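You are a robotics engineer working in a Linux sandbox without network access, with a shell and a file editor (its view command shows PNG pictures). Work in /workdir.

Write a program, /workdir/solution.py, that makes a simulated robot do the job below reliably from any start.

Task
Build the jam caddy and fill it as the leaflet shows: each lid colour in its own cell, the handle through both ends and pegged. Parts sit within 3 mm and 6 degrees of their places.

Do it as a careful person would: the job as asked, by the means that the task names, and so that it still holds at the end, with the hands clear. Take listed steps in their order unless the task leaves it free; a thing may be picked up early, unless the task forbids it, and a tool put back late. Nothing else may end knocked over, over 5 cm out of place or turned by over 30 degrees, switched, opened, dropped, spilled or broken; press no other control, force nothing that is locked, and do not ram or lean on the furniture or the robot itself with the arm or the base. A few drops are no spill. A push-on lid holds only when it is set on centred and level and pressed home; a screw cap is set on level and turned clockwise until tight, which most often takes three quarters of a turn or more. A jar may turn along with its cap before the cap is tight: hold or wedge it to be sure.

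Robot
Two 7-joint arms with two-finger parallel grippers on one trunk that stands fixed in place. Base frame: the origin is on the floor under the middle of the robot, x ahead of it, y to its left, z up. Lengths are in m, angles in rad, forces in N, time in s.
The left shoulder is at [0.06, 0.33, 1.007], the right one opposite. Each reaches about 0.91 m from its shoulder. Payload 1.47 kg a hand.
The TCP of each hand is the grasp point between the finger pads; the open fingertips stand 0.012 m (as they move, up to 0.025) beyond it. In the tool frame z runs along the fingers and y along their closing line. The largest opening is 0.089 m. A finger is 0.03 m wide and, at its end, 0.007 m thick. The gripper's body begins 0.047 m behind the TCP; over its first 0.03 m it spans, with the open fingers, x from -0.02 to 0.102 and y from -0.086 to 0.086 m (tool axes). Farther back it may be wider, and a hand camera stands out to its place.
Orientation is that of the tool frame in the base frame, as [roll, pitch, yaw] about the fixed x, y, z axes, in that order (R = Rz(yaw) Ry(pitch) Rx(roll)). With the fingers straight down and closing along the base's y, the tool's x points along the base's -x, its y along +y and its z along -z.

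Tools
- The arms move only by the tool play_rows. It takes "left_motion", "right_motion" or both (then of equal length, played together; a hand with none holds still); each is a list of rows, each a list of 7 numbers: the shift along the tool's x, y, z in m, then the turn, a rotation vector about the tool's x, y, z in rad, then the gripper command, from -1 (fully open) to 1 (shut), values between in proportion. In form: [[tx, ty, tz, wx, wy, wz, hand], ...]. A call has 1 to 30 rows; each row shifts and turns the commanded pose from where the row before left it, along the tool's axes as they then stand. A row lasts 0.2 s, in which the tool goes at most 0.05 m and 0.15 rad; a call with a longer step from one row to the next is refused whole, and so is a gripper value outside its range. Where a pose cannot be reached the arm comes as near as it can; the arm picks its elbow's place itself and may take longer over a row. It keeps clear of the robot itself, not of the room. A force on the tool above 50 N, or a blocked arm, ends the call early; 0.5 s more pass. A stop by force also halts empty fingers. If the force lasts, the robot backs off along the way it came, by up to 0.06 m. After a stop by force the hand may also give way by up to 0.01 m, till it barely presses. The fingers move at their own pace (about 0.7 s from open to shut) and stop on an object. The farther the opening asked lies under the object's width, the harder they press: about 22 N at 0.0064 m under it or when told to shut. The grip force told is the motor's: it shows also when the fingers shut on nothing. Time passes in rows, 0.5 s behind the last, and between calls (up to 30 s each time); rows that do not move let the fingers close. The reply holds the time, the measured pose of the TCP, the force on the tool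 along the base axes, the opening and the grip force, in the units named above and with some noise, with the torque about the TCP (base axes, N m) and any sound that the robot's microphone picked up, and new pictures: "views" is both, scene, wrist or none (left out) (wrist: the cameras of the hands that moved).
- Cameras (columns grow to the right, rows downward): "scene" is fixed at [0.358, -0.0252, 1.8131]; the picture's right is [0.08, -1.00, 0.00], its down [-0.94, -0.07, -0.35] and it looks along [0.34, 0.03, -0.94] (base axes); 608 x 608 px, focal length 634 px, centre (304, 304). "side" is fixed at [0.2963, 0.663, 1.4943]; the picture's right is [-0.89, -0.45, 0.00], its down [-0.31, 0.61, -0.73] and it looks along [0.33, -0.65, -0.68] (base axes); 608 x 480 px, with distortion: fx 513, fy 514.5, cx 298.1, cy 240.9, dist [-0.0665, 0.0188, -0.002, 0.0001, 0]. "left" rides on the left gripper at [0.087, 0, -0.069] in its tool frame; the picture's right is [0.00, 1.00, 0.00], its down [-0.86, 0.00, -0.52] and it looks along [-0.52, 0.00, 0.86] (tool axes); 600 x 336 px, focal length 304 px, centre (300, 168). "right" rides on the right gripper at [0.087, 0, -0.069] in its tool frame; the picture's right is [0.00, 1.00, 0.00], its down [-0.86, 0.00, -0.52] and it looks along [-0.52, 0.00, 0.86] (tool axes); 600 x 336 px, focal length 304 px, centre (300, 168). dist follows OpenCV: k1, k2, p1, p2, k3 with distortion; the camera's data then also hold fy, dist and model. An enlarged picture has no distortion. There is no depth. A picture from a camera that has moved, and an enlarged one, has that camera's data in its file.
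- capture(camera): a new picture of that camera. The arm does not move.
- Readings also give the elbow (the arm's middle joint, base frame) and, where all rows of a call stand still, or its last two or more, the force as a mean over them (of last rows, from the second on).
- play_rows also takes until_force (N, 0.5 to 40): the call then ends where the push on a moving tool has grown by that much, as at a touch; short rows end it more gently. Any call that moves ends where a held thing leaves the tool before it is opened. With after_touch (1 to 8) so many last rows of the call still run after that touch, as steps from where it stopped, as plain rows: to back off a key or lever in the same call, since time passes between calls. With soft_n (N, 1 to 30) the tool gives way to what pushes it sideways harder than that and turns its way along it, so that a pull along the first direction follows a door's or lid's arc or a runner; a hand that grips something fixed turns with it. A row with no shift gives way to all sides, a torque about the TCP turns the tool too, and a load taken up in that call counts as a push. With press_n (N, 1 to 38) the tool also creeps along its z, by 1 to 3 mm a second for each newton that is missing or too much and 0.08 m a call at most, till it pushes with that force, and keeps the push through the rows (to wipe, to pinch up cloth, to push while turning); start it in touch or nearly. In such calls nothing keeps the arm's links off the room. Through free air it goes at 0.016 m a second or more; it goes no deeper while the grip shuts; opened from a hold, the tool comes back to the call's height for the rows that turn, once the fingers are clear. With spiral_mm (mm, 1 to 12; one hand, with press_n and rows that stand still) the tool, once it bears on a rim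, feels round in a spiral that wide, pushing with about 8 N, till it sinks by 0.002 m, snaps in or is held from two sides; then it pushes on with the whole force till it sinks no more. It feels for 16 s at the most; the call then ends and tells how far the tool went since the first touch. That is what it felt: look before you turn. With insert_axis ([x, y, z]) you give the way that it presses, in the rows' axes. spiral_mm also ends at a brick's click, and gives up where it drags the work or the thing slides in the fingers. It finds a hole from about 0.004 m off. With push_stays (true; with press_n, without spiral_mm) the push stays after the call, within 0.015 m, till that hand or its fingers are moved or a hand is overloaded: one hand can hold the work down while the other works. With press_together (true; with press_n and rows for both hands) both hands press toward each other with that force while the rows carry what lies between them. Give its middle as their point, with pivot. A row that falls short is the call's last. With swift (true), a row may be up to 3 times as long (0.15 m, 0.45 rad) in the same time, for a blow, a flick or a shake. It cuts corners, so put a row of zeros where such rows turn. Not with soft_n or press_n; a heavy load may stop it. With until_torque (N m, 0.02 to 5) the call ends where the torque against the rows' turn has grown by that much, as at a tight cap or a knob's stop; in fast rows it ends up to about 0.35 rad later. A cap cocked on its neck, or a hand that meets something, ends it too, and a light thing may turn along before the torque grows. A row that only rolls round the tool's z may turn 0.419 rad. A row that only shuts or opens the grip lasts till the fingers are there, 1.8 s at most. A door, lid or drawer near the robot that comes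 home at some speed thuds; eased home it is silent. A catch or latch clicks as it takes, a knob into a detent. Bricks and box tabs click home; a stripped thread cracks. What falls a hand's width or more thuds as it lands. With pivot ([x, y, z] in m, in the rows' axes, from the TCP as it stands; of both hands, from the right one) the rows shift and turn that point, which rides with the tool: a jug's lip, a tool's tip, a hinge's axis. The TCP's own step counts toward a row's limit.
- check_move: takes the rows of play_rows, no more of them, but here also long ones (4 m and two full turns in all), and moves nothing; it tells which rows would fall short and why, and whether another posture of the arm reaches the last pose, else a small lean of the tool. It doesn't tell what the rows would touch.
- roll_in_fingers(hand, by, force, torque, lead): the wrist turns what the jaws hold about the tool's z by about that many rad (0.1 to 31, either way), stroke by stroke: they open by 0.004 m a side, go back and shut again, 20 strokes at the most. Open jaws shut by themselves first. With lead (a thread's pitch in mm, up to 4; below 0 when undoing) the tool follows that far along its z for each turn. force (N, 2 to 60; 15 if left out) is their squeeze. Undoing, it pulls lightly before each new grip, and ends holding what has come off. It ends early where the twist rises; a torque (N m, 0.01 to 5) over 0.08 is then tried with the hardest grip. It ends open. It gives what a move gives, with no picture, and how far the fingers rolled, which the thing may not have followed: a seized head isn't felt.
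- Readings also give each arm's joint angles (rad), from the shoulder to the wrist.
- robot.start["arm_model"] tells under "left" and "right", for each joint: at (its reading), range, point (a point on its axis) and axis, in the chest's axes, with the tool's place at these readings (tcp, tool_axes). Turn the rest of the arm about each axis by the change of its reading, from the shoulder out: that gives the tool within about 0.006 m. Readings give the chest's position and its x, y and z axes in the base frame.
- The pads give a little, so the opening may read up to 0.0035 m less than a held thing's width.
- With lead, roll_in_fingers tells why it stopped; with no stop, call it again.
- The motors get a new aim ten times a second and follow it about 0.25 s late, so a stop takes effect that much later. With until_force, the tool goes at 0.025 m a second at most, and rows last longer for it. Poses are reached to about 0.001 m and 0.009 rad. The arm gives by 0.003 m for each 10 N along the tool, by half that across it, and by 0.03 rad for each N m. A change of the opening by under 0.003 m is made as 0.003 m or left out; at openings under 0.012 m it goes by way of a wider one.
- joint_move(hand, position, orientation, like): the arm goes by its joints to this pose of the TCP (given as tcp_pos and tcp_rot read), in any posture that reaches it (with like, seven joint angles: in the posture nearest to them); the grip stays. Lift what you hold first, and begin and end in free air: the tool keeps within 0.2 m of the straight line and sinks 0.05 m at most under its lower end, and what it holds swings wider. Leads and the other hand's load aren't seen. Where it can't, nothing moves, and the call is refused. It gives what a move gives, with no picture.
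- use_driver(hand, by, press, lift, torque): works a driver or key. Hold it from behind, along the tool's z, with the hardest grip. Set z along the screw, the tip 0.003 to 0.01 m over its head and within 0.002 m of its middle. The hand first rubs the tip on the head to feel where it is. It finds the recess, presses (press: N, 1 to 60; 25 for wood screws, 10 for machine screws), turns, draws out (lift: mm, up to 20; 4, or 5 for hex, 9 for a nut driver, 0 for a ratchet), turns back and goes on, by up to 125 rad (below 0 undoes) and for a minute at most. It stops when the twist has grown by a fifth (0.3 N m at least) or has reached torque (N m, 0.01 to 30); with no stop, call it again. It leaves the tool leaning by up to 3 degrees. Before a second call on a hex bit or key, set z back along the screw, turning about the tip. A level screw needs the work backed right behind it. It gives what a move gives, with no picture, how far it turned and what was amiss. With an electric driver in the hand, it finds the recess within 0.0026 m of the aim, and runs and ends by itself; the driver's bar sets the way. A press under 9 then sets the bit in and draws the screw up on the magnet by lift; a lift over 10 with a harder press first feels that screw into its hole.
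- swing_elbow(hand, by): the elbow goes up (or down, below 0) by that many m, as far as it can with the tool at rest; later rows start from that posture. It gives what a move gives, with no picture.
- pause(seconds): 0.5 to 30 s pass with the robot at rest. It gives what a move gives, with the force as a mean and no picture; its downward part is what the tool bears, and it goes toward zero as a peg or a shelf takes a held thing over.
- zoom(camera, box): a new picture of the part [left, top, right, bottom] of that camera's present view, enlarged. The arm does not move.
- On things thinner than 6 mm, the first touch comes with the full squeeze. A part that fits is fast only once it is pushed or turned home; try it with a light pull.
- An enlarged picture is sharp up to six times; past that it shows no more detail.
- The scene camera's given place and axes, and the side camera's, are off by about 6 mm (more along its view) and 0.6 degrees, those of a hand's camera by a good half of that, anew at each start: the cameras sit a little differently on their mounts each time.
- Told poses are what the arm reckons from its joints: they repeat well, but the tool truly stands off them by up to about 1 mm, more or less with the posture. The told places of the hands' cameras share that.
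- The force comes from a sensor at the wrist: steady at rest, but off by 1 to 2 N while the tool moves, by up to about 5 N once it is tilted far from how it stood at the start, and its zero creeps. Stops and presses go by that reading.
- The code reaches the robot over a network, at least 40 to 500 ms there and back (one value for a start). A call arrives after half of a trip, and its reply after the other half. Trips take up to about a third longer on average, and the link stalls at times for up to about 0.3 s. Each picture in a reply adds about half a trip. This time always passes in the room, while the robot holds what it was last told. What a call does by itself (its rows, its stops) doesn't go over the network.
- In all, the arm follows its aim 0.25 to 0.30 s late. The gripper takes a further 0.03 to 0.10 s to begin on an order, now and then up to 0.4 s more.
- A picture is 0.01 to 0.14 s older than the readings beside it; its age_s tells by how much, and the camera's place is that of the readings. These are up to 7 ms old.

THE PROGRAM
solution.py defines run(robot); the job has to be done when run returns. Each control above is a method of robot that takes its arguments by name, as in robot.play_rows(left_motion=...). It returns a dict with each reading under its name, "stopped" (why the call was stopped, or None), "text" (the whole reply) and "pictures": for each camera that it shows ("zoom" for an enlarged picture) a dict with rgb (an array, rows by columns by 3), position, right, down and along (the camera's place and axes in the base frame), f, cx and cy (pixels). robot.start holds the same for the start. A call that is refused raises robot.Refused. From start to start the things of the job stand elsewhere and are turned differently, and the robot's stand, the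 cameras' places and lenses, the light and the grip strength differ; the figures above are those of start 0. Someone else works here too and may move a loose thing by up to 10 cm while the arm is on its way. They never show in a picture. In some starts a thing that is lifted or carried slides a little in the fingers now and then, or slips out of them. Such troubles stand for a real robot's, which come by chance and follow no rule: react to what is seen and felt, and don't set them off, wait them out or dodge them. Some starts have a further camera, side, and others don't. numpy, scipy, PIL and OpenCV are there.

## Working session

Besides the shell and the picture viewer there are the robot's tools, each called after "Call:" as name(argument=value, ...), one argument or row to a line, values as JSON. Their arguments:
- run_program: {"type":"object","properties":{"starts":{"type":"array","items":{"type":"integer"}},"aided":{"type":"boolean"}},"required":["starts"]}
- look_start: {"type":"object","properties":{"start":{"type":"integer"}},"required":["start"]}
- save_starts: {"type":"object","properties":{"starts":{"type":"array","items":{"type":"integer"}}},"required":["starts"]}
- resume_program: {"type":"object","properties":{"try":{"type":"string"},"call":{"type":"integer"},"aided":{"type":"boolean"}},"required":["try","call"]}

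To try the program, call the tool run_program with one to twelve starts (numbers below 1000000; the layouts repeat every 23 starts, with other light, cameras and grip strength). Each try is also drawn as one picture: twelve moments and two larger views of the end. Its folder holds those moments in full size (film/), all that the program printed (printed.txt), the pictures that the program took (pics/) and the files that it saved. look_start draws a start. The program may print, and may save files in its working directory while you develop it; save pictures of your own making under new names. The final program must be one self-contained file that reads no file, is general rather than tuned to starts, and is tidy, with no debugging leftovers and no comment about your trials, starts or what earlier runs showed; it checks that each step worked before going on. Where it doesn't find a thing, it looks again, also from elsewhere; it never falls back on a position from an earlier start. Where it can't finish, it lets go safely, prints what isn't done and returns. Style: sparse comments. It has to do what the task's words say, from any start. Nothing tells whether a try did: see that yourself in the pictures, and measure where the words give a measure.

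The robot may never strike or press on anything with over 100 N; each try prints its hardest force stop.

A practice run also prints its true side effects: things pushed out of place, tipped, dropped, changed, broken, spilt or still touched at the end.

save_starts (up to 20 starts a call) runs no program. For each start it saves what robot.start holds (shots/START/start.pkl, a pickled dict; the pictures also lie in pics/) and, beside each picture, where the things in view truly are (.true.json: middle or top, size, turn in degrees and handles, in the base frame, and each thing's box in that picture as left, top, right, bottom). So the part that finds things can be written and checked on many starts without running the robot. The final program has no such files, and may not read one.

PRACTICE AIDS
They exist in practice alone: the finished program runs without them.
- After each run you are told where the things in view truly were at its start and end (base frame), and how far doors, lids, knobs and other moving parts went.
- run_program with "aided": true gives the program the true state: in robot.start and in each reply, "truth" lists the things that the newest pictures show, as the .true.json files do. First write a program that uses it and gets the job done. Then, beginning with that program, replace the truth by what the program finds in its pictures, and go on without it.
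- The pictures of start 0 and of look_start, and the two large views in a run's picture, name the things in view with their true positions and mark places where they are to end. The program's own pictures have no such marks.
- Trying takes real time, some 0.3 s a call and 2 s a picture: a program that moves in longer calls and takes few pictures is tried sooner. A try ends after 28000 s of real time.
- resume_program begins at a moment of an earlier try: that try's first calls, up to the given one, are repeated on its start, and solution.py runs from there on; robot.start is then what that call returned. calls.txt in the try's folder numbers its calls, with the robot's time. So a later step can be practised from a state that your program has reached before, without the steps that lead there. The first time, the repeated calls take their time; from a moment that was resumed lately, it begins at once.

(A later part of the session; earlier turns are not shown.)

Call:
run_program(
  starts=[23,24,25,26,27,28,29,30,31,32,33,34],
  aided=true,
)

```text
start 23: the program ran to its end; ended at 1289 s after 781 calls; force stops 0; side effects: none; picture: runs/023_start23/film.png
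truly, at the start (base frame, m): caddy frame middle [0.746, 0.0, 0.795], turned -91.0 degrees; side slat middle [0.599, 0.302, 0.748], turned -91.0 degrees; side slat middle [0.654, 0.301, 0.748], turned -91.0 degrees; long divider middle [0.712, 0.301, 0.748], turned -91.0 degrees; short divider middle [0.772, 0.37, 0.748], turned -91.0 degrees; short divider middle [0.771, 0.225, 0.748], turned -91.0 degrees; strawberry jam jar middle [0.683, -0.294, 0.76], turned -116.0 degrees; apricot jam jar middle [0.597, -0.378, 0.76], turned -99.0 degrees; plum jam jar middle [0.684, -0.209, 0.76], turned -82.0 degrees; gooseberry jam jar middle [0.598, -0.293, 0.76], turned -115.0 degrees; blueberry jam jar middle [0.682, -0.379, 0.76], turned -98.0 degrees; lemon jam jar middle [0.599, -0.208, 0.76], turned -81.0 degrees; handle bar middle [0.763, -0.29, 0.749], turned -91.0 degrees; peg middle [0.603, 0.162, 0.752], turned -91.0 degrees; peg middle [0.673, 0.161, 0.752], turned -91.0 degrees; scrap tin middle [0.715, 0.71, 0.734], turned -90.0 degrees
truly, at the end (base frame, m): caddy frame middle [0.628, -0.002, 0.795], turned -90.0 degrees; side slat middle [0.688, -0.002, 0.756], turned 90.0 degrees; side slat middle [0.569, -0.002, 0.756], turned -90.0 degrees; long divider middle [0.629, -0.002, 0.756], turned -90.0 degrees; short divider middle [0.629, 0.025, 0.756], turned -180.0 degrees; short divider middle [0.628, -0.03, 0.756], turned 0.0 degrees; strawberry jam jar middle [0.597, 0.053, 0.768], turned -115.0 degrees; apricot jam jar middle [0.598, -0.002, 0.768], turned -72.0 degrees; plum jam jar middle [0.598, -0.058, 0.768], turned -60.0 degrees; gooseberry jam jar middle [0.66, 0.054, 0.768], turned -97.0 degrees; blueberry jam jar middle [0.66, -0.002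, 0.768], turned 53.0 degrees; lemon jam jar middle [0.661, -0.056, 0.768], turned -76.0 degrees; handle bar middle [0.629, -0.002, 0.838], turned -90.0 degrees; peg middle [0.628, 0.1, 0.844], turned 16.0 degrees; peg middle [0.629, -0.104, 0.844], turned -34.0 degrees; cream work board middle [0.806, 0.0, 0.738], turned -91.0 degrees
Trying again: the slat has slipped from the fingers.
Trying again: the purple jar has slipped from the fingers.
Trying again: the blue jar has slipped from the fingers.
Trying again: the peg has slipped from the fingers.
The caddy is built and filled.

start 24: the program ran to its end; ended at 1315 s after 776 calls; force stops 1, the hardest at 50 N; side effects: none; picture: runs/023_start24/film.png
truly, at the start (base frame, m): caddy frame middle [0.743, 0.02, 0.795], turned -87.0 degrees; side slat middle [0.576, 0.311, 0.748], turned -87.0 degrees; side slat middle [0.631, 0.314, 0.748], turned -87.0 degrees; long divider middle [0.689, 0.317, 0.748], turned -87.0 degrees; short divider middle [0.744, 0.39, 0.748], turned -87.0 degrees; short divider middle [0.752, 0.245, 0.748], turned -87.0 degrees; strawberry jam jar middle [0.7, -0.278, 0.76], turned -112.0 degrees; apricot jam jar middle [0.62, -0.368, 0.76], turned -95.0 degrees; plum jam jar middle [0.695, -0.193, 0.76], turned -78.0 degrees; gooseberry jam jar middle [0.615, -0.283, 0.76], turned -111.0 degrees; blueberry jam jar middle [0.705, -0.363, 0.76], turned -94.0 degrees; lemon jam jar middle [0.61, -0.198, 0.76], turned -77.0 degrees; handle bar middle [0.779, -0.269, 0.749], turned -87.0 degrees; peg middle [0.589, 0.171, 0.752], turned -87.0 degrees; peg middle [0.659, 0.175, 0.752], turned -87.0 degrees
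truly, at the end (base frame, m): caddy frame middle [0.627, 0.007, 0.795], turned -90.0 degrees; side slat middle [0.687, 0.007, 0.756], turned -90.0 degrees; side slat middle [0.502, 0.077, 0.725], turned -87.0 degrees; long divider middle [0.627, 0.006, 0.756], turned -90.0 degrees; short divider middle [0.627, -0.021, 0.756], turned -179.0 degrees; short divider middle [0.627, 0.034, 0.756], turned 0.0 degrees; strawberry jam jar middle [0.596, 0.062, 0.768], turned -114.0 degrees; apricot jam jar middle [0.596, 0.006, 0.768], turned -119.0 degrees; plum jam jar middle [0.598, -0.048, 0.768], turned -82.0 degrees; gooseberry jam jar middle [0.656, 0.064, 0.768], turned -100.0 degrees; blueberry jam jar middle [0.658, 0.007, 0.768], turned 55.0 degrees; lemon jam jar middle [0.659, -0.048, 0.768], turned -78.0 degrees; handle bar middle [0.628, 0.006, 0.838], turned -89.0 degrees; peg middle [0.627, 0.108, 0.844], turned -37.0 degrees; peg middle [0.628, -0.096, 0.844], turned -102.0 degrees; cream work board middle [0.803, 0.023, 0.738], turned -87.0 degrees
Trying again: the slat has slipped from the fingers.
Trying again: the right hand does not get where it is sent.
Trying again: the left arm has met something.
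Trying again: the right hand does not get where it is sent.
Trying again: the right hand does not get where it is sent.
Trying again: the orange jar has slipped from the fingers.
Trying again: the peg has slipped from the fingers.
The caddy is built and filled.

start 25: the program ran to its end; ended at 1185 s after 687 calls; force stops 0; side effects: none; picture: runs/023_start25/film.png
truly, at the start (base frame, m): caddy frame middle [0.716, 0.061, 0.795], turned -89.0 degrees; side slat middle [0.559, 0.358, 0.748], turned -89.0 degrees; side slat middle [0.614, 0.359, 0.748], turned -89.0 degrees; long divider middle [0.672, 0.36, 0.748], turned -89.0 degrees; short divider middle [0.73, 0.431, 0.748], turned -89.0 degrees; short divider middle [0.733, 0.286, 0.748], turned -89.0 degrees; strawberry jam jar middle [0.662, -0.235, 0.76], turned -114.0 degrees; apricot jam jar middle [0.579, -0.322, 0.76], turned -97.0 degrees; plum jam jar middle [0.66, -0.15, 0.76], turned -80.0 degrees; gooseberry jam jar middle [0.577, -0.237, 0.76], turned -113.0 degrees; blueberry jam jar middle [0.664, -0.32, 0.76], turned -96.0 degrees; lemon jam jar middle [0.575, -0.152, 0.76], turned -79.0 degrees; handle bar middle [0.742, -0.229, 0.749], turned -89.0 degrees; peg middle [0.567, 0.218, 0.752], turned -89.0 degrees; peg middle [0.637, 0.219, 0.752], turned -89.0 degrees; cream work board middle [0.776, 0.062, 0.738], turned -89.0 degrees
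truly, at the end (base frame, m): caddy frame middle [0.603, 0.048, 0.795], turned -90.0 degrees; side slat middle [0.662, 0.048, 0.756], turned -90.0 degrees; side slat middle [0.544, 0.048, 0.756], turned -90.0 degrees; long divider middle [0.603, 0.049, 0.756], turned 90.0 degrees; short divider middle [0.603, 0.021, 0.756], turned 180.0 degrees; short divider middle [0.603, 0.076, 0.756], turned 0.0 degrees; strawberry jam jar middle [0.572, 0.103, 0.768], turned -121.0 degrees; apricot jam jar middle [0.571, 0.048, 0.768], turned -55.0 degrees; plum jam jar middle [0.572, -0.004, 0.768], turned -83.0 degrees; gooseberry jam jar middle [0.634, 0.104, 0.768], turned -99.0 degrees; blueberry jam jar middle [0.633, 0.048, 0.768], turned 56.0 degrees; lemon jam jar middle [0.634, -0.007, 0.768], turned -80.0 degrees; handle bar middle [0.603, 0.048, 0.838], turned -90.0 degrees; peg middle [0.603, 0.149, 0.844], turned -54.0 degrees; peg middle [0.602, -0.054, 0.844], turned -109.0 degrees; cream work board middle [0.776, 0.062, 0.738], turned -89.0 degrees
Trying again: the long divider has slipped from the fingers.
Trying again: the red jar has slipped from the fingers.
Trying again: the handle has slipped from the fingers.
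The caddy is built and filled.

start 26: the program ran to its end; ended at 2945 s after 1248 calls; force stops 0; side effects: none; picture: runs/023_start26/film.png
truly, at the start (base frame, m): caddy frame middle [0.745, -0.028, 0.795], turned -92.0 degrees; side slat middle [0.606, 0.277, 0.748], turned -92.0 degrees; side slat middle [0.661, 0.275, 0.748], turned -92.0 degrees; long divider middle [0.719, 0.273, 0.748], turned -92.0 degrees; short divider middle [0.78, 0.341, 0.748], turned -92.0 degrees; short divider middle [0.775, 0.196, 0.748], turned -92.0 degrees; strawberry jam jar middle [0.675, -0.321, 0.76], turned -117.0 degrees; apricot jam jar middle [0.587, -0.403, 0.76], turned -100.0 degrees; plum jam jar middle [0.678, -0.236, 0.76], turned -83.0 degrees; gooseberry jam jar middle [0.59, -0.318, 0.76], turned -116.0 degrees; blueberry jam jar middle [0.672, -0.406, 0.76], turned -99.0 degrees; lemon jam jar middle [0.593, -0.233, 0.76], turned -82.0 degrees; handle bar middle [0.755, -0.319, 0.749], turned -92.0 degrees; peg middle [0.606, 0.137, 0.752], turned -92.0 degrees; peg middle [0.676, 0.134, 0.752], turned -92.0 degrees
truly, at the end (base frame, m): caddy frame middle [0.629, -0.025, 0.795], turned -90.0 degrees; side slat middle [0.689, -0.026, 0.756], turned -90.0 degrees; side slat middle [0.571, -0.025, 0.756], turned -90.0 degrees; long divider middle [0.63, -0.025, 0.756], turned -90.0 degrees; short divider middle [0.63, 0.003, 0.756], turned 179.0 degrees; short divider middle [0.63, -0.052, 0.756], turned 179.0 degrees; strawberry jam jar middle [0.599, 0.032, 0.768], turned -116.0 degrees; apricot jam jar middle [0.598, -0.024, 0.768], turned -68.0 degrees; plum jam jar middle [0.599, -0.081, 0.768], turned -81.0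 degrees; gooseberry jam jar middle [0.661, 0.032, 0.768], turned -100.0 degrees; blueberry jam jar middle [0.66, -0.024, 0.768], turned 7.0 degrees; lemon jam jar middle [0.661, -0.08, 0.768], turned -78.0 degrees; handle bar middle [0.629, -0.026, 0.838], turned 90.0 degrees; peg middle [0.629, 0.075, 0.844], turned 135.0 degrees; peg middle [0.603, -0.141, 0.738], turned 40.0 degrees; cream work board middle [0.805, -0.03, 0.738], turned -92.0 degrees
Trying again: the short divider has slipped from the fingers.
Trying again: the yellow jar has slipped from the fingers.
Trying again: the peg has slipped from the fingers.
Trying again: the peg is not to be seen.
Trying again: the peg is not to be seen.
Trying again: the peg is not where it should be.
Trying again: the peg is not to be seen.
Trying again: the peg is not to be seen.
Trying again: the peg is not to be seen.
Trying again: the peg is not to be seen.
Trying again: the peg is not to be seen.
Trying again: the peg is not to be seen.
Trying again: the peg is not to be seen.
Trying again: the peg is not to be seen.
Trying again: the peg is not to be seen.
The caddy is built and filled.

start 27: the program ran to its end; ended at 1508 s after 771 calls; force stops 0; side effects: none; picture: runs/023_start27/film.png
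truly, at the start (base frame, m): caddy frame middle [0.731, -0.01, 0.795], turned -92.0 degrees; side slat middle [0.589, 0.294, 0.748], turned -92.0 degrees; side slat middle [0.644, 0.293, 0.748], turned -92.0 degrees; long divider middle [0.702, 0.291, 0.748], turned -92.0 degrees; short divider middle [0.763, 0.359, 0.748], turned -92.0 degrees; short divider middle [0.759, 0.214, 0.748], turned -92.0 degrees; strawberry jam jar middle [0.663, -0.303, 0.76], turned -117.0 degrees; apricot jam jar middle [0.576, -0.386, 0.76], turned -100.0 degrees; plum jam jar middle [0.665, -0.218, 0.76], turned -83.0 degrees; gooseberry jam jar middle [0.578, -0.301, 0.76], turned -116.0 degrees; blueberry jam jar middle [0.661, -0.388, 0.76], turned -99.0 degrees; lemon jam jar middle [0.58, -0.216, 0.76], turned -82.0 degrees; handle bar middle [0.743, -0.3, 0.749], turned -92.0 degrees; peg middle [0.59, 0.154, 0.752], turned -92.0 degrees; peg middle [0.66, 0.152, 0.752], turned -92.0 degrees
truly, at the end (base frame, m): caddy frame middle [0.604, -0.011, 0.795], turned -90.0 degrees; side slat middle [0.663, -0.011, 0.756], turned -90.0 degrees; side slat middle [0.544, -0.011, 0.756], turned -90.0 degrees; long divider middle [0.604, -0.011, 0.756], turned -90.0 degrees; short divider middle [0.604, 0.018, 0.756], turned 180.0 degrees; short divider middle [0.604, -0.038, 0.756], turned 1.0 degrees; strawberry jam jar middle [0.573, 0.045, 0.768], turned -115.0 degrees; apricot jam jar middle [0.573, -0.01, 0.768], turned -82.0 degrees; plum jam jar middle [0.573, -0.065, 0.768], turned -84.0 degrees; gooseberry jam jar middle [0.635, 0.043, 0.768], turned -99.0 degrees; blueberry jam jar middle [0.635, -0.011, 0.768], turned 149.0 degrees; lemon jam jar middle [0.635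, -0.066, 0.768], turned -79.0 degrees; handle bar middle [0.604, -0.011, 0.838], turned -90.0 degrees; peg middle [0.604, 0.091, 0.844], turned -44.0 degrees; peg middle [0.585, -0.038, 0.78], turned -98.0 degrees; cream work board middle [0.791, -0.012, 0.738], turned -92.0 degrees
Trying again: the short divider has slipped from the fingers.
Trying again: the blue jar has slipped from the fingers.
Trying again: the peg has slipped from the fingers.
Trying again: there is no way to take the peg.
Trying again: there is no way to take the peg.
Trying again: there is no way to take the peg.
Trying again: there is no way to take the peg.
Trying again: there is no way to take the peg.
Trying again: there is no way to take the peg.
Trying again: there is no way to take the peg.
Trying again: there is no way to take the peg.
Trying again: there is no way to take the peg.
The caddy is built and filled.

start 28: the program ran to its end; ended at 2528 s after 1261 calls; force stops 0; side effects: none; picture: runs/023_start28/film.png
truly, at the start (base frame, m): caddy frame middle [0.724, -0.042, 0.795], turned -93.0 degrees; side slat middle [0.587, 0.264, 0.748], turned -93.0 degrees; side slat middle [0.642, 0.262, 0.748], turned -93.0 degrees; long divider middle [0.7, 0.259, 0.748], turned -93.0 degrees; short divider middle [0.763, 0.326, 0.748], turned -93.0 degrees; short divider middle [0.756, 0.181, 0.748], turned -93.0 degrees; strawberry jam jar middle [0.65, -0.334, 0.76], turned -118.0 degrees; apricot jam jar middle [0.562, -0.415, 0.76], turned -101.0 degrees; plum jam jar middle [0.654, -0.249, 0.76], turned -84.0 degrees; gooseberry jam jar middle [0.565, -0.33, 0.76], turned -117.0 degrees; blueberry jam jar middle [0.646, -0.419, 0.76], turned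 -100.0 degrees; lemon jam jar middle [0.569, -0.245, 0.76], turned -83.0 degrees; handle bar middle [0.73, -0.333, 0.749], turned -93.0 degrees; peg middle [0.586, 0.124, 0.752], turned -93.0 degrees; peg middle [0.656, 0.121, 0.752], turned -93.0 degrees
truly, at the end (base frame, m): caddy frame middle [0.621, -0.041, 0.795], turned -90.0 degrees; side slat middle [0.68, -0.041, 0.756], turned -90.0 degrees; side slat middle [0.561, -0.041, 0.756], turned -90.0 degrees; long divider middle [0.621, -0.041, 0.756], turned 90.0 degrees; short divider middle [0.596, -0.15, 0.748], turned 177.0 degrees; short divider middle [0.621, -0.069, 0.756], turned 0.0 degrees; strawberry jam jar middle [0.589, 0.015, 0.768], turned -114.0 degrees; apricot jam jar middle [0.59, -0.041, 0.768], turned -80.0 degrees; plum jam jar middle [0.59, -0.097, 0.768], turned -7.0 degrees; gooseberry jam jar middle [0.652, 0.014, 0.768], turned 114.0 degrees; blueberry jam jar middle [0.651, -0.04, 0.768], turned 67.0 degrees; lemon jam jar middle [0.652, -0.096, 0.768], turned 143.0 degrees; handle bar middle [0.621, -0.041, 0.838], turned 90.0 degrees; peg middle [0.62, 0.061, 0.844], turned -39.0 degrees; peg middle [0.62, -0.142, 0.844], turned -85.0 degrees; cream work board middle [0.784, -0.045, 0.738], turned -93.0 degrees
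Trying again: the long divider has slipped from the fingers.
Trying again: the short divider does not go in.
Trying again: the short divider has slipped from the fingers.
Trying again: the short divider does not go in.
Trying again: the short divider does not go in.
Trying again: the short divider does not go in.
Trying again: the short divider does not go in.
Trying again: the short divider does not go in.
Trying again: the purple jar is not the right way up.
Trying again: the green jar has slipped from the fingers.
Trying again: the handle has slipped from the fingers.
Trying again: the handle has slipped from the fingers.
The caddy is built and filled.

start 29: the program ran to its end; ended at 1181 s after 732 calls; force stops 0; side effects: none; picture: runs/023_start29/film.png
truly, at the start (base frame, m): caddy frame middle [0.742, 0.017, 0.795], turned -89.0 degrees; side slat middle [0.589, 0.316, 0.748], turned -89.0 degrees; side slat middle [0.644, 0.316, 0.748], turned -89.0 degrees; long divider middle [0.702, 0.317, 0.748], turned -89.0 degrees; short divider middle [0.76, 0.387, 0.748], turned -89.0 degrees; short divider middle [0.762, 0.242, 0.748], turned -89.0 degrees; strawberry jam jar middle [0.685, -0.278, 0.76], turned -114.0 degrees; apricot jam jar middle [0.601, -0.364, 0.76], turned -97.0 degrees; plum jam jar middle [0.684, -0.193, 0.76], turned -80.0 degrees; gooseberry jam jar middle [0.6, -0.279, 0.76], turned -113.0 degrees; blueberry jam jar middle [0.686, -0.363, 0.76], turned -96.0 degrees; lemon jam jar middle [0.599, -0.194, 0.76], turned -79.0 degrees; handle bar middle [0.765, -0.273, 0.749], turned -89.0 degrees; peg middle [0.595, 0.176, 0.752], turned -89.0 degrees; peg middle [0.665, 0.176, 0.752], turned -89.0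 degrees
truly, at the end (base frame, m): caddy frame middle [0.624, 0.027, 0.795], turned -90.0 degrees; side slat middle [0.683, 0.028, 0.756], turned -89.0 degrees; side slat middle [0.564, 0.026, 0.756], turned -90.0 degrees; long divider middle [0.624, 0.026, 0.756], turned -90.0 degrees; short divider middle [0.624, -0.002, 0.756], turned -180.0 degrees; short divider middle [0.624, 0.054, 0.756], turned 1.0 degrees; strawberry jam jar middle [0.592, 0.083, 0.768], turned -113.0 degrees; apricot jam jar middle [0.593, 0.026, 0.768], turned -128.0 degrees; plum jam jar middle [0.593, -0.029, 0.768], turned -14.0 degrees; gooseberry jam jar middle [0.654, 0.084, 0.768], turned -100.0 degrees; blueberry jam jar middle [0.656, 0.027, 0.768], turned 54.0 degrees; lemon jam jar middle [0.656, -0.028, 0.768], turned -79.0 degrees; handle bar middle [0.624, 0.026, 0.838], turned -90.0 degrees; peg middle [0.624, 0.128, 0.844], turned -38.0 degrees; peg middle [0.625, -0.076, 0.844], turned -19.0 degrees; cream work board middle [0.802, 0.018, 0.738], turned -89.0 degrees
Trying again: the short divider has slipped from the fingers.
Trying again: the purple jar has slipped from the fingers.
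Trying again: the peg has slipped from the fingers.
The caddy is built and filled.

start 30: the program ran to its end; ended at 1310 s after 753 calls; force stops 0; side effects: none; picture: runs/023_start30/film.png
truly, at the start (base frame, m): caddy frame middle [0.737, -0.038, 0.795], turned -92.0 degrees; side slat middle [0.597, 0.267, 0.748], turned -92.0 degrees; side slat middle [0.652, 0.265, 0.748], turned -92.0 degrees; long divider middle [0.71, 0.263, 0.748], turned -92.0 degrees; short divider middle [0.771, 0.331, 0.748], turned -92.0 degrees; short divider middle [0.767, 0.186, 0.748], turned -92.0 degrees; strawberry jam jar middle [0.667, -0.331, 0.76], turned -117.0 degrees; apricot jam jar middle [0.579, -0.413, 0.76], turned -100.0 degrees; plum jam jar middle [0.67, -0.246, 0.76], turned -83.0 degrees; gooseberry jam jar middle [0.582, -0.328, 0.76], turned -116.0 degrees; blueberry jam jar middle [0.664, -0.415, 0.76], turned -99.0 degrees; lemon jam jar middle [0.585, -0.243, 0.76], turned -82.0 degrees; handle bar middle [0.747, -0.328, 0.749], turned -92.0 degrees; peg middle [0.597, 0.127, 0.752], turned -92.0 degrees; peg middle [0.667, 0.125, 0.752], turned -92.0 degrees; cream work board middle [0.797, -0.04, 0.738], turned -92.0 degrees
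truly, at the end (base frame, m): caddy frame middle [0.62, -0.036, 0.795], turned -90.0 degrees; side slat middle [0.679, -0.036, 0.756], turned 90.0 degrees; side slat middle [0.561, -0.036, 0.756], turned -90.0 degrees; long divider middle [0.62, -0.036, 0.756], turned -90.0 degrees; short divider middle [0.619, -0.009, 0.756], turned 0.0 degrees; short divider middle [0.619, -0.064, 0.756], turned -1.0 degrees; strawberry jam jar middle [0.589, 0.019, 0.768], turned -115.0 degrees; apricot jam jar middle [0.589, -0.036, 0.768], turned -83.0 degrees; plum jam jar middle [0.589, -0.091, 0.768], turned -83.0 degrees; gooseberry jam jar middle [0.651, 0.02, 0.768], turned -101.0 degrees; blueberry jam jar middle [0.649, -0.036, 0.768], turned 68.0 degrees; lemon jam jar middle [0.651, -0.091, 0.768], turned -80.0 degrees; handle bar middle [0.62, -0.036, 0.838], turned 90.0 degrees; peg middle [0.62, 0.066, 0.844], turned -75.0 degrees; peg middle [0.62, -0.138, 0.844], turned -29.0 degrees; cream work board middle [0.797, -0.04, 0.738], turned -92.0 degrees
Trying again: the slat has slipped from the fingers.
Trying again: the orange jar has slipped from the fingers.
Trying again: the peg has slipped from the fingers.
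The caddy is built and filled.

start 31: the program ran to its end; ended at 2586 s after 1166 calls; force stops 0; side effects: none; picture: runs/023_start31/film.png
truly, at the start (base frame, m): caddy frame middle [0.732, -0.077, 0.795], turned -93.0 degrees; side slat middle [0.601, 0.232, 0.748], turned -93.0 degrees; side slat middle [0.656, 0.228, 0.748], turned -93.0 degrees; long divider middle [0.714, 0.225, 0.748], turned -93.0 degrees; short divider middle [0.777, 0.291, 0.748], turned -93.0 degrees; short divider middle [0.768, 0.146, 0.748], turned -93.0 degrees; strawberry jam jar middle [0.655, -0.368, 0.76], turned -118.0 degrees; apricot jam jar middle [0.565, -0.447, 0.76], turned -101.0 degrees; plum jam jar middle [0.66, -0.283, 0.76], turned -84.0 degrees; gooseberry jam jar middle [0.57, -0.363, 0.76], turned -117.0 degrees; blueberry jam jar middle [0.65, -0.453, 0.76], turned -100.0 degrees; lemon jam jar middle [0.575, -0.278, 0.76], turned -83.0 degrees; handle bar middle [0.735, -0.368, 0.749], turned -93.0 degrees; peg middle [0.597, 0.092, 0.752], turned -93.0 degrees; peg middle [0.667, 0.087, 0.752], turned -93.0 degrees
truly, at the end (base frame, m): caddy frame middle [0.604, -0.072, 0.795], turned -90.0 degrees; side slat middle [0.663, -0.073, 0.756], turned -90.0 degrees; side slat middle [0.545, -0.073, 0.756], turned -90.0 degrees; long divider middle [0.604, -0.072, 0.756], turned -90.0 degrees; short divider middle [0.604, -0.045, 0.756], turned 180.0 degrees; short divider middle [0.604, -0.1, 0.756], turned 4.0 degrees; strawberry jam jar middle [0.574, -0.016, 0.768], turned -114.0 degrees; apricot jam jar middle [0.573, -0.071, 0.768], turned -52.0 degrees; plum jam jar middle [0.574, -0.128, 0.768], turned -83.0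 degrees; gooseberry jam jar middle [0.635, -0.017, 0.768], turned -99.0 degrees; blueberry jam jar middle [0.635, -0.071, 0.768], turned 68.0 degrees; lemon jam jar middle [0.634, -0.128, 0.768], turned -120.0 degrees; handle bar middle [0.604, -0.073, 0.838], turned 90.0 degrees; peg middle [0.603, 0.028, 0.844], turned -22.0 degrees; peg middle [0.701, 0.124, 0.751], turned -46.0 degrees; cream work board middle [0.792, -0.081, 0.738], turned -93.0 degrees
Trying again: the short divider has slipped from the fingers.
Trying again: the short divider is not to be seen.
Trying again: the yellow jar has slipped from the fingers.
Trying again: the peg has slipped from the fingers.
Trying again: the peg is not to be seen.
Trying again: the peg is not to be seen.
Trying again: the peg is not the right way up.
Trying again: the peg is not the right way up.
Trying again: the peg has slipped from the fingers.
Trying again: the peg has slipped from the fingers.
Trying again: the peg has slipped from the fingers.
Trying again: the peg has slipped from the fingers.
Trying again: the peg is not the right way up.
The caddy is built and filled.

start 32: the program ran to its end; ended at 2990 s after 1487 calls; force stops 0; side effects: none; picture: runs/023_start32/film.png
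truly, at the start (base frame, m): caddy frame middle [0.743, -0.07, 0.795], turned -93.0 degrees; side slat middle [0.607, 0.236, 0.748], turned -93.0 degrees; side slat middle [0.662, 0.234, 0.748], turned -93.0 degrees; long divider middle [0.72, 0.231, 0.748], turned -93.0 degrees; short divider middle [0.782, 0.298, 0.748], turned -93.0 degrees; short divider middle [0.776, 0.154, 0.748], turned -93.0 degrees; strawberry jam jar middle [0.67, -0.362, 0.76], turned -118.0 degrees; apricot jam jar middle [0.581, -0.443, 0.76], turned -101.0 degrees; plum jam jar middle [0.674, -0.277, 0.76], turned -84.0 degrees; gooseberry jam jar middle [0.585, -0.358, 0.76], turned -117.0 degrees; blueberry jam jar middle [0.666, -0.447, 0.76], turned -100.0 degrees; lemon jam jar middle [0.589, -0.273, 0.76], turned -83.0 degrees; handle bar middle [0.75, -0.361, 0.749], turned -93.0 degrees; peg middle [0.606, 0.096, 0.752], turned -93.0 degrees; peg middle [0.676, 0.093, 0.752], turned -93.0 degrees
truly, at the end (base frame, m): caddy frame middle [0.625, -0.059, 0.795], turned -90.0 degrees; side slat middle [0.685, -0.059, 0.756], turned -90.0 degrees; side slat middle [0.567, -0.059, 0.756], turned -90.0 degrees; long divider middle [0.713, 0.07, 0.737], turned -85.0 degrees; short divider middle [0.782, 0.298, 0.748], turned -93.0 degrees; short divider middle [0.776, 0.154, 0.748], turned -93.0 degrees; strawberry jam jar middle [0.595, -0.004, 0.768], turned -113.0 degrees; apricot jam jar middle [0.594, -0.059, 0.768], turned -67.0 degrees; plum jam jar middle [0.595, -0.114, 0.768], turned -81.0 degrees; gooseberry jam jar middle [0.657, -0.004, 0.768], turned -99.0 degrees; blueberry jam jar middle [0.657, -0.059, 0.768], turned 60.0 degrees; lemon jam jar middle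 [0.657, -0.115, 0.768], turned -79.0 degrees; handle bar middle [0.625, -0.059, 0.838], turned 90.0 degrees; peg middle [0.694, 0.134, 0.763], turned 102.0 degrees; peg middle [0.625, -0.161, 0.844], turned -42.0 degrees; cream work board middle [0.803, -0.073, 0.738], turned -93.0 degrees
Trying again: the long divider has slipped from the fingers.
Trying again: the long divider is not to be found.
Trying again: the long divider is not to be found.
Trying again: the long divider is not to be found.
Trying again: the long divider is not to be found.
Trying again: the blue jar has slipped from the fingers.
Trying again: the peg has slipped from the fingers.
Trying again: the peg is not the right way up.
Trying again: the peg has slipped from the fingers.
Trying again: the peg has slipped from the fingers.
Trying again: the peg has slipped from the fingers.
Trying again: the fingers do not get hold of the peg.
Trying again: the fingers do not get hold of the peg.
Trying again: the fingers do not get hold of the peg.
Trying again: the fingers do not get hold of the peg.
Trying again: the peg has slipped from the fingers.
The caddy is built and filled.

start 33: the program ran to its end; ended at 1751 s after 914 calls; force stops 0; side effects: none; picture: runs/023_start33/film.png
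truly, at the start (base frame, m): caddy frame middle [0.731, -0.041, 0.795], turned -88.0 degrees; side slat middle [0.571, 0.254, 0.748], turned -88.0 degrees; side slat middle [0.626, 0.255, 0.748], turned -88.0 degrees; long divider middle [0.684, 0.257, 0.748], turned -88.0 degrees; short divider middle [0.74, 0.329, 0.748], turned -88.0 degrees; short divider middle [0.745, 0.184, 0.748], turned -88.0 degrees; strawberry jam jar middle [0.681, -0.338, 0.76], turned -113.0 degrees; apricot jam jar middle [0.599, -0.426, 0.76], turned -96.0 degrees; plum jam jar middle [0.678, -0.253, 0.76], turned -79.0 degrees; gooseberry jam jar middle [0.596, -0.341, 0.76], turned -112.0 degrees; blueberry jam jar middle [0.684, -0.423, 0.76], turned -95.0 degrees; lemon jam jar middle [0.593, -0.256, 0.76], turned -78.0 degrees; handle bar middle [0.761, -0.33, 0.749], turned -88.0 degrees; peg middle [0.581, 0.114, 0.752], turned -88.0 degrees; peg middle [0.651, 0.116, 0.752], turned -88.0 degrees
truly, at the end (base frame, m): caddy frame middle [0.61, -0.048, 0.795], turned -90.0 degrees; side slat middle [0.669, -0.048, 0.756], turned -90.0 degrees; side slat middle [0.551, -0.047, 0.756], turned -90.0 degrees; long divider middle [0.61, -0.048, 0.756], turned -90.0 degrees; short divider middle [0.61, -0.076, 0.756], turned 0.0 degrees; short divider middle [0.61, -0.02, 0.756], turned 0.0 degrees; strawberry jam jar middle [0.58, 0.008, 0.768], turned -113.0 degrees; apricot jam jar middle [0.578, -0.047, 0.768], turned -67.0 degrees; plum jam jar middle [0.579, -0.103, 0.768], turned -83.0 degrees; gooseberry jam jar middle [0.643, 0.008, 0.768], turned -82.0 degrees; blueberry jam jar middle [0.641, -0.047, 0.768], turned -97.0 degrees; lemon jam jar middle [0.64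, -0.103, 0.768], turned -79.0 degrees; handle bar middle [0.61, -0.046, 0.838], turned 90.0 degrees; peg middle [0.61, 0.055, 0.844], turned 131.0 degrees; peg middle [0.609, -0.148, 0.844], turned 14.0 degrees; cream work board middle [0.791, -0.039, 0.738], turned -88.0 degrees
Trying again: the slat has slipped from the fingers.
Trying again: the red jar has slipped from the fingers.
Trying again: the peg has slipped from the fingers.
Trying again: the peg has slipped from the fingers.
Trying again: the peg does not pass to the other hand.
Trying again: the peg does not pass to the other hand.
Trying again: the peg does not pass to the other hand.
The caddy is built and filled.

start 34: the program ran to its end; ended at 1344 s after 829 calls; force stops 1, the hardest at 50 N; side effects: none; picture: runs/023_start34/film.png
truly, at the start (base frame, m): caddy frame middle [0.721, -0.025, 0.795], turned -92.0 degrees; side slat middle [0.583, 0.281, 0.748], turned -92.0 degrees; side slat middle [0.638, 0.278, 0.748], turned -92.0 degrees; long divider middle [0.696, 0.276, 0.748], turned -92.0 degrees; short divider middle [0.757, 0.344, 0.748], turned -92.0 degrees; short divider middle [0.752, 0.199, 0.748], turned -92.0 degrees; strawberry jam jar middle [0.65, -0.317, 0.76], turned -117.0 degrees; apricot jam jar middle [0.562, -0.399, 0.76], turned -100.0 degrees; plum jam jar middle [0.653, -0.233, 0.76], turned -83.0 degrees; gooseberry jam jar middle [0.565, -0.314, 0.76], turned -116.0 degrees; blueberry jam jar middle [0.646, -0.402, 0.76], turned -99.0 degrees; lemon jam jar middle [0.568, -0.229, 0.76], turned -82.0 degrees; handle bar middle [0.73, -0.316, 0.749], turned -92.0 degrees; peg middle [0.582, 0.141, 0.752], turned -92.0 degrees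; peg middle [0.652, 0.138, 0.752], turned -92.0 degrees
truly, at the end (base frame, m): caddy frame middle [0.604, -0.024, 0.795], turned -90.0 degrees; side slat middle [0.664, -0.024, 0.756], turned -90.0 degrees; side slat middle [0.545, -0.024, 0.756], turned -90.0 degrees; long divider middle [0.605, -0.024, 0.756], turned -90.0 degrees; short divider middle [0.605, 0.004, 0.756], turned 180.0 degrees; short divider middle [0.605, -0.051, 0.756], turned 0.0 degrees; strawberry jam jar middle [0.573, 0.031, 0.768], turned -115.0 degrees; apricot jam jar middle [0.574, -0.024, 0.768], turned -83.0 degrees; plum jam jar middle [0.574, -0.079, 0.768], turned -81.0 degrees; gooseberry jam jar middle [0.636, 0.03, 0.768], turned -176.0 degrees; blueberry jam jar middle [0.635, -0.023, 0.768], turned 69.0 degrees; lemon jam jar middle [0.636, -0.081, 0.768], turned -79.0 degrees; handle bar middle [0.604, -0.025, 0.838], turned 90.0 degrees; peg middle [0.604, 0.077, 0.844], turned -39.0 degrees; peg middle [0.604, -0.126, 0.844], turned -43.0 degrees; cream work board middle [0.781, -0.027, 0.738], turned -92.0 degrees
Trying again: the short divider has slipped from the fingers.
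Trying again: the short divider has slipped from the fingers.
Trying again: the left arm has met something.
Trying again: the left hand does not come free.
Trying again: the short divider is not to be seen.
Trying again: the green jar has slipped from the fingers.
Trying again: the handle has slipped from the fingers.
The caddy is built and filled.
```

```bash
cd /workdir && mv dev/drops.json dev/drops.023.json
grep -n -E "TROUBLE|=> |GAVEUP|hand_over|set_down" runs/023_start28/log.txt | sed -E 's/ +/ /g; s/\[call.*//' | cut -c1-110 | head -24; awk '/^set_in short/{n++} n==2' runs/023_start28/log.txt | sed -E 's/ +/ /g; s/play_ //; s/ sp[-0-9]+ j7.*//; s/frame [0-9.]+\/[0-9.]+ d\[[^]]*\]//; s/ nudge.*//' | grep -v "settle frame\|settle long" | sed -n 12,62p | cut -c1-170
```

```text
114: => slat (59.6,0.2,8.3 h0.12 t0.3) misfit 0.7
169: => slat (-59.0,-0.7,8.0 h0.19 t1.1) misfit 2.0
185:TROUBLE the long divider has slipped from the fingers
226:hand_over left long divider 
276: => long divider (0.9,-0.0,8.0 h-0.01 t1.4) misfit 1.1
336:TROUBLE the short divider does not go in
340:TROUBLE the short divider has slipped from the fingers
418: => short divider (-1.0,-28.4,0.1 h90.21 t1.2) misfit 1.5
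488:TROUBLE the short divider does not go in
574:TROUBLE the short divider does not go in
634:TROUBLE the short divider does not go in
692:TROUBLE the short divider does not go in
776:TROUBLE the short divider does not go in
843:TROUBLE the short divider does not go in
861:GAVEUP short divider the short divider does not go in
872:set_down left 
875:TROUBLE the left hand does not get where it is sent
903:hand_over right purple jar 
920:hand_over left purple jar 
934:hand_over right purple jar 
948:hand_over left purple jar 
962:set_down right 
970:TROUBLE the purple jar is not the right way up
1009:hand_over right purple jar 
 found short divider (667.7,197.7,731.0 h91.24 t0.1)
choose short divider [call 297, 1304s]
 -> left 5.8 (630.3,193.6,773.8 h-178.76 t164.2) held [ 25.02 -0. 51.14 -119.27 119.27 -15.7 ]
 #298 r (513.0,-219.7,967.9 h83.68 t160.2) w88.8 F[-0.1 -0.1 0.2]
 #299 r (524.8,-226.7,974.8 h63.47 t158.1) w88.8 F[-0.1 -0.2 0. ]
 #300 l (630.3,187.7,848.5 h-178.65 t164.1) w88.4 F[0.5 0.8 0.5]
 sight91 short divider r30 True 0.96 0.99 (668.3,198.0,731.1 h91.20 t0.1) moved 0.6
 #302 l (630.3,187.6,848.8 h-178.64 t164.1) w22.1 F[0.52 0.57 0.42]
 #303 l (630.7,191.2,808.8 h-178.64 t164.1) w22.1 F[0.4 0.5 0.6]
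 sight92 short divider r0 True 0.95 0.99 (668.7,198.2,731.1 h91.27 t0.1) moved 0.6
 #305 l (631.3,194.0,774.4 h-178.64 t164.1) w22.1 F[0.4 0.8 0.5]
 #306 l (631.1,194.1,774.2 h-178.64 t164.1) w5.9 F[0.58 0.68 0.57]
 #307 l (630.6,194.3,799.6 h-178.64 t164.1) w5.9 F[0.5 0.6 0.4]
 #308 l (630.2,193.6,849.6 h-178.64 t164.1) w5.9 F[0.7 0.7 0.3]
seat left short divider [call 308, 1368s]
 #309 l (578.6,-68.5,927.4 h-179.08 t163.4) w5.9 F[0.6 0.5 0.4]
 fit28 
 settle short divider 0.83 0.99 d[-0.24 0.43 1.09 0.42 0.05 0. ]
 fit29  long divider 0.86/342.5 d[-0.08 0.01 0.04 -0. 0.14 0.01] short divider 0.87/320.5 d[-0.01 0.28 0.15 0.06 0.09 -0. ]
 #313 l (578.2,-69.5,837.2 h-179.02 t162.9) w5.9 F[0.4 0.6 0.2]
 #314 l (579.3,-69.7,818.6 h-179.02 t162.9) w5.9 F[0.4 0.4 0.2]
line_up left short divider [call 314, 1401s]
 fit30 
 settle short divider 0.82 0.92 d[-0.1 -0.33 -0.47 0.88 0.27 -0.11]
 fit31  long divider 0.91/269.0 d[-0.08 -0.02 -0.04 -0. -0.02 0.05] short divider 0.82/267.5 d[-0.01 0.04 0.03 0.04 0.09 -0.03]
 #318 l (579.3,-69.3,818.5 h-178.96 t162.5) w5.9 F[0.7 0.5 0. ]
 #319 l (578.9,-70.9,818.5 h-179.00 t162.5) w5.9 F[0.6 0.3 0.2]
 lined [-0.99 0. 0.49 0.23 0.2 -0.07]
ease left [call 319, 1420s]
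 #320 l (578.9,-70.7,818.5 h-179.00 t162.5) w5.9 F[0.59 0.41 0.27]
 #321 l (579.1,-70.9,812.5 h-179.02 t162.6) w5.9 F[0.47 0.5 0.32]
 #322 l (579.1,-70.8,810.4 h-179.01 t162.5) w5.9 F[0.62 0.57 0.38]
 eased True
ease left [call 322, 1429s]
 #323 l (579.1,-70.8,810.4 h-179.01 t162.5) w5.9 F[0.67 0.57 0.39]
 #324 l (579.7,-70.6,796.0 h-178.98 t162.6) w5.9 F[-0.27 0.83 1.97]
 #325 l (579.4,-70.0,798.9 h-179.05 t162.5) w5.9 F[0.4 0.5 0.2]
 #326 l (579.1,-70.1,796.5 h-179.05 t162.5) w5.9 F[0.64 0.58 0.11]
 #327 l (579.2,-70.1,794.7 h-179.05 t162.5) w5.9 F[0.75 0.69 0.2 ]
 #328 l (579.2,-70.1,792.4 h-179.05 t162.5) w5.9 F[0.59 0.61 0.32]
 eased True
 #329 l (580.0,-70.5,782.5 h-179.05 t162.5) w5.9 F[0.4 0.6 0.2]
release left long divider [call 329, 1456s]
 #330 l (579.4,-69.8,782.7 h-179.05 t162.5) w13.9 F[0.55 0.44 0.4 ]
 #331 l (579.2,-69.5,832.2 h-179.00 t162.6) w13.9 F[0.4 0.9 0.4]
 #332 l (579.5,-69.6,832.7 h-179.05 t162.5) w88.8 F[0.42 0.53 0.34]
 fit32 
 settle short divider 0.94 0.83 d[-0.02 1.32 -2.36 0.43 0.38 0.29]
 fit33  long divider 0.94/252.0 d[-0. -0.07 -0.03 -0. 0.02 0.01] short divider 0.93/153.5 d[-0.12 -0.07 0.01 0.14 0.28 0.05]
 => short divider (-1.0,-28.4,0.1 h90.21 t1.2) misfit 1.5
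```

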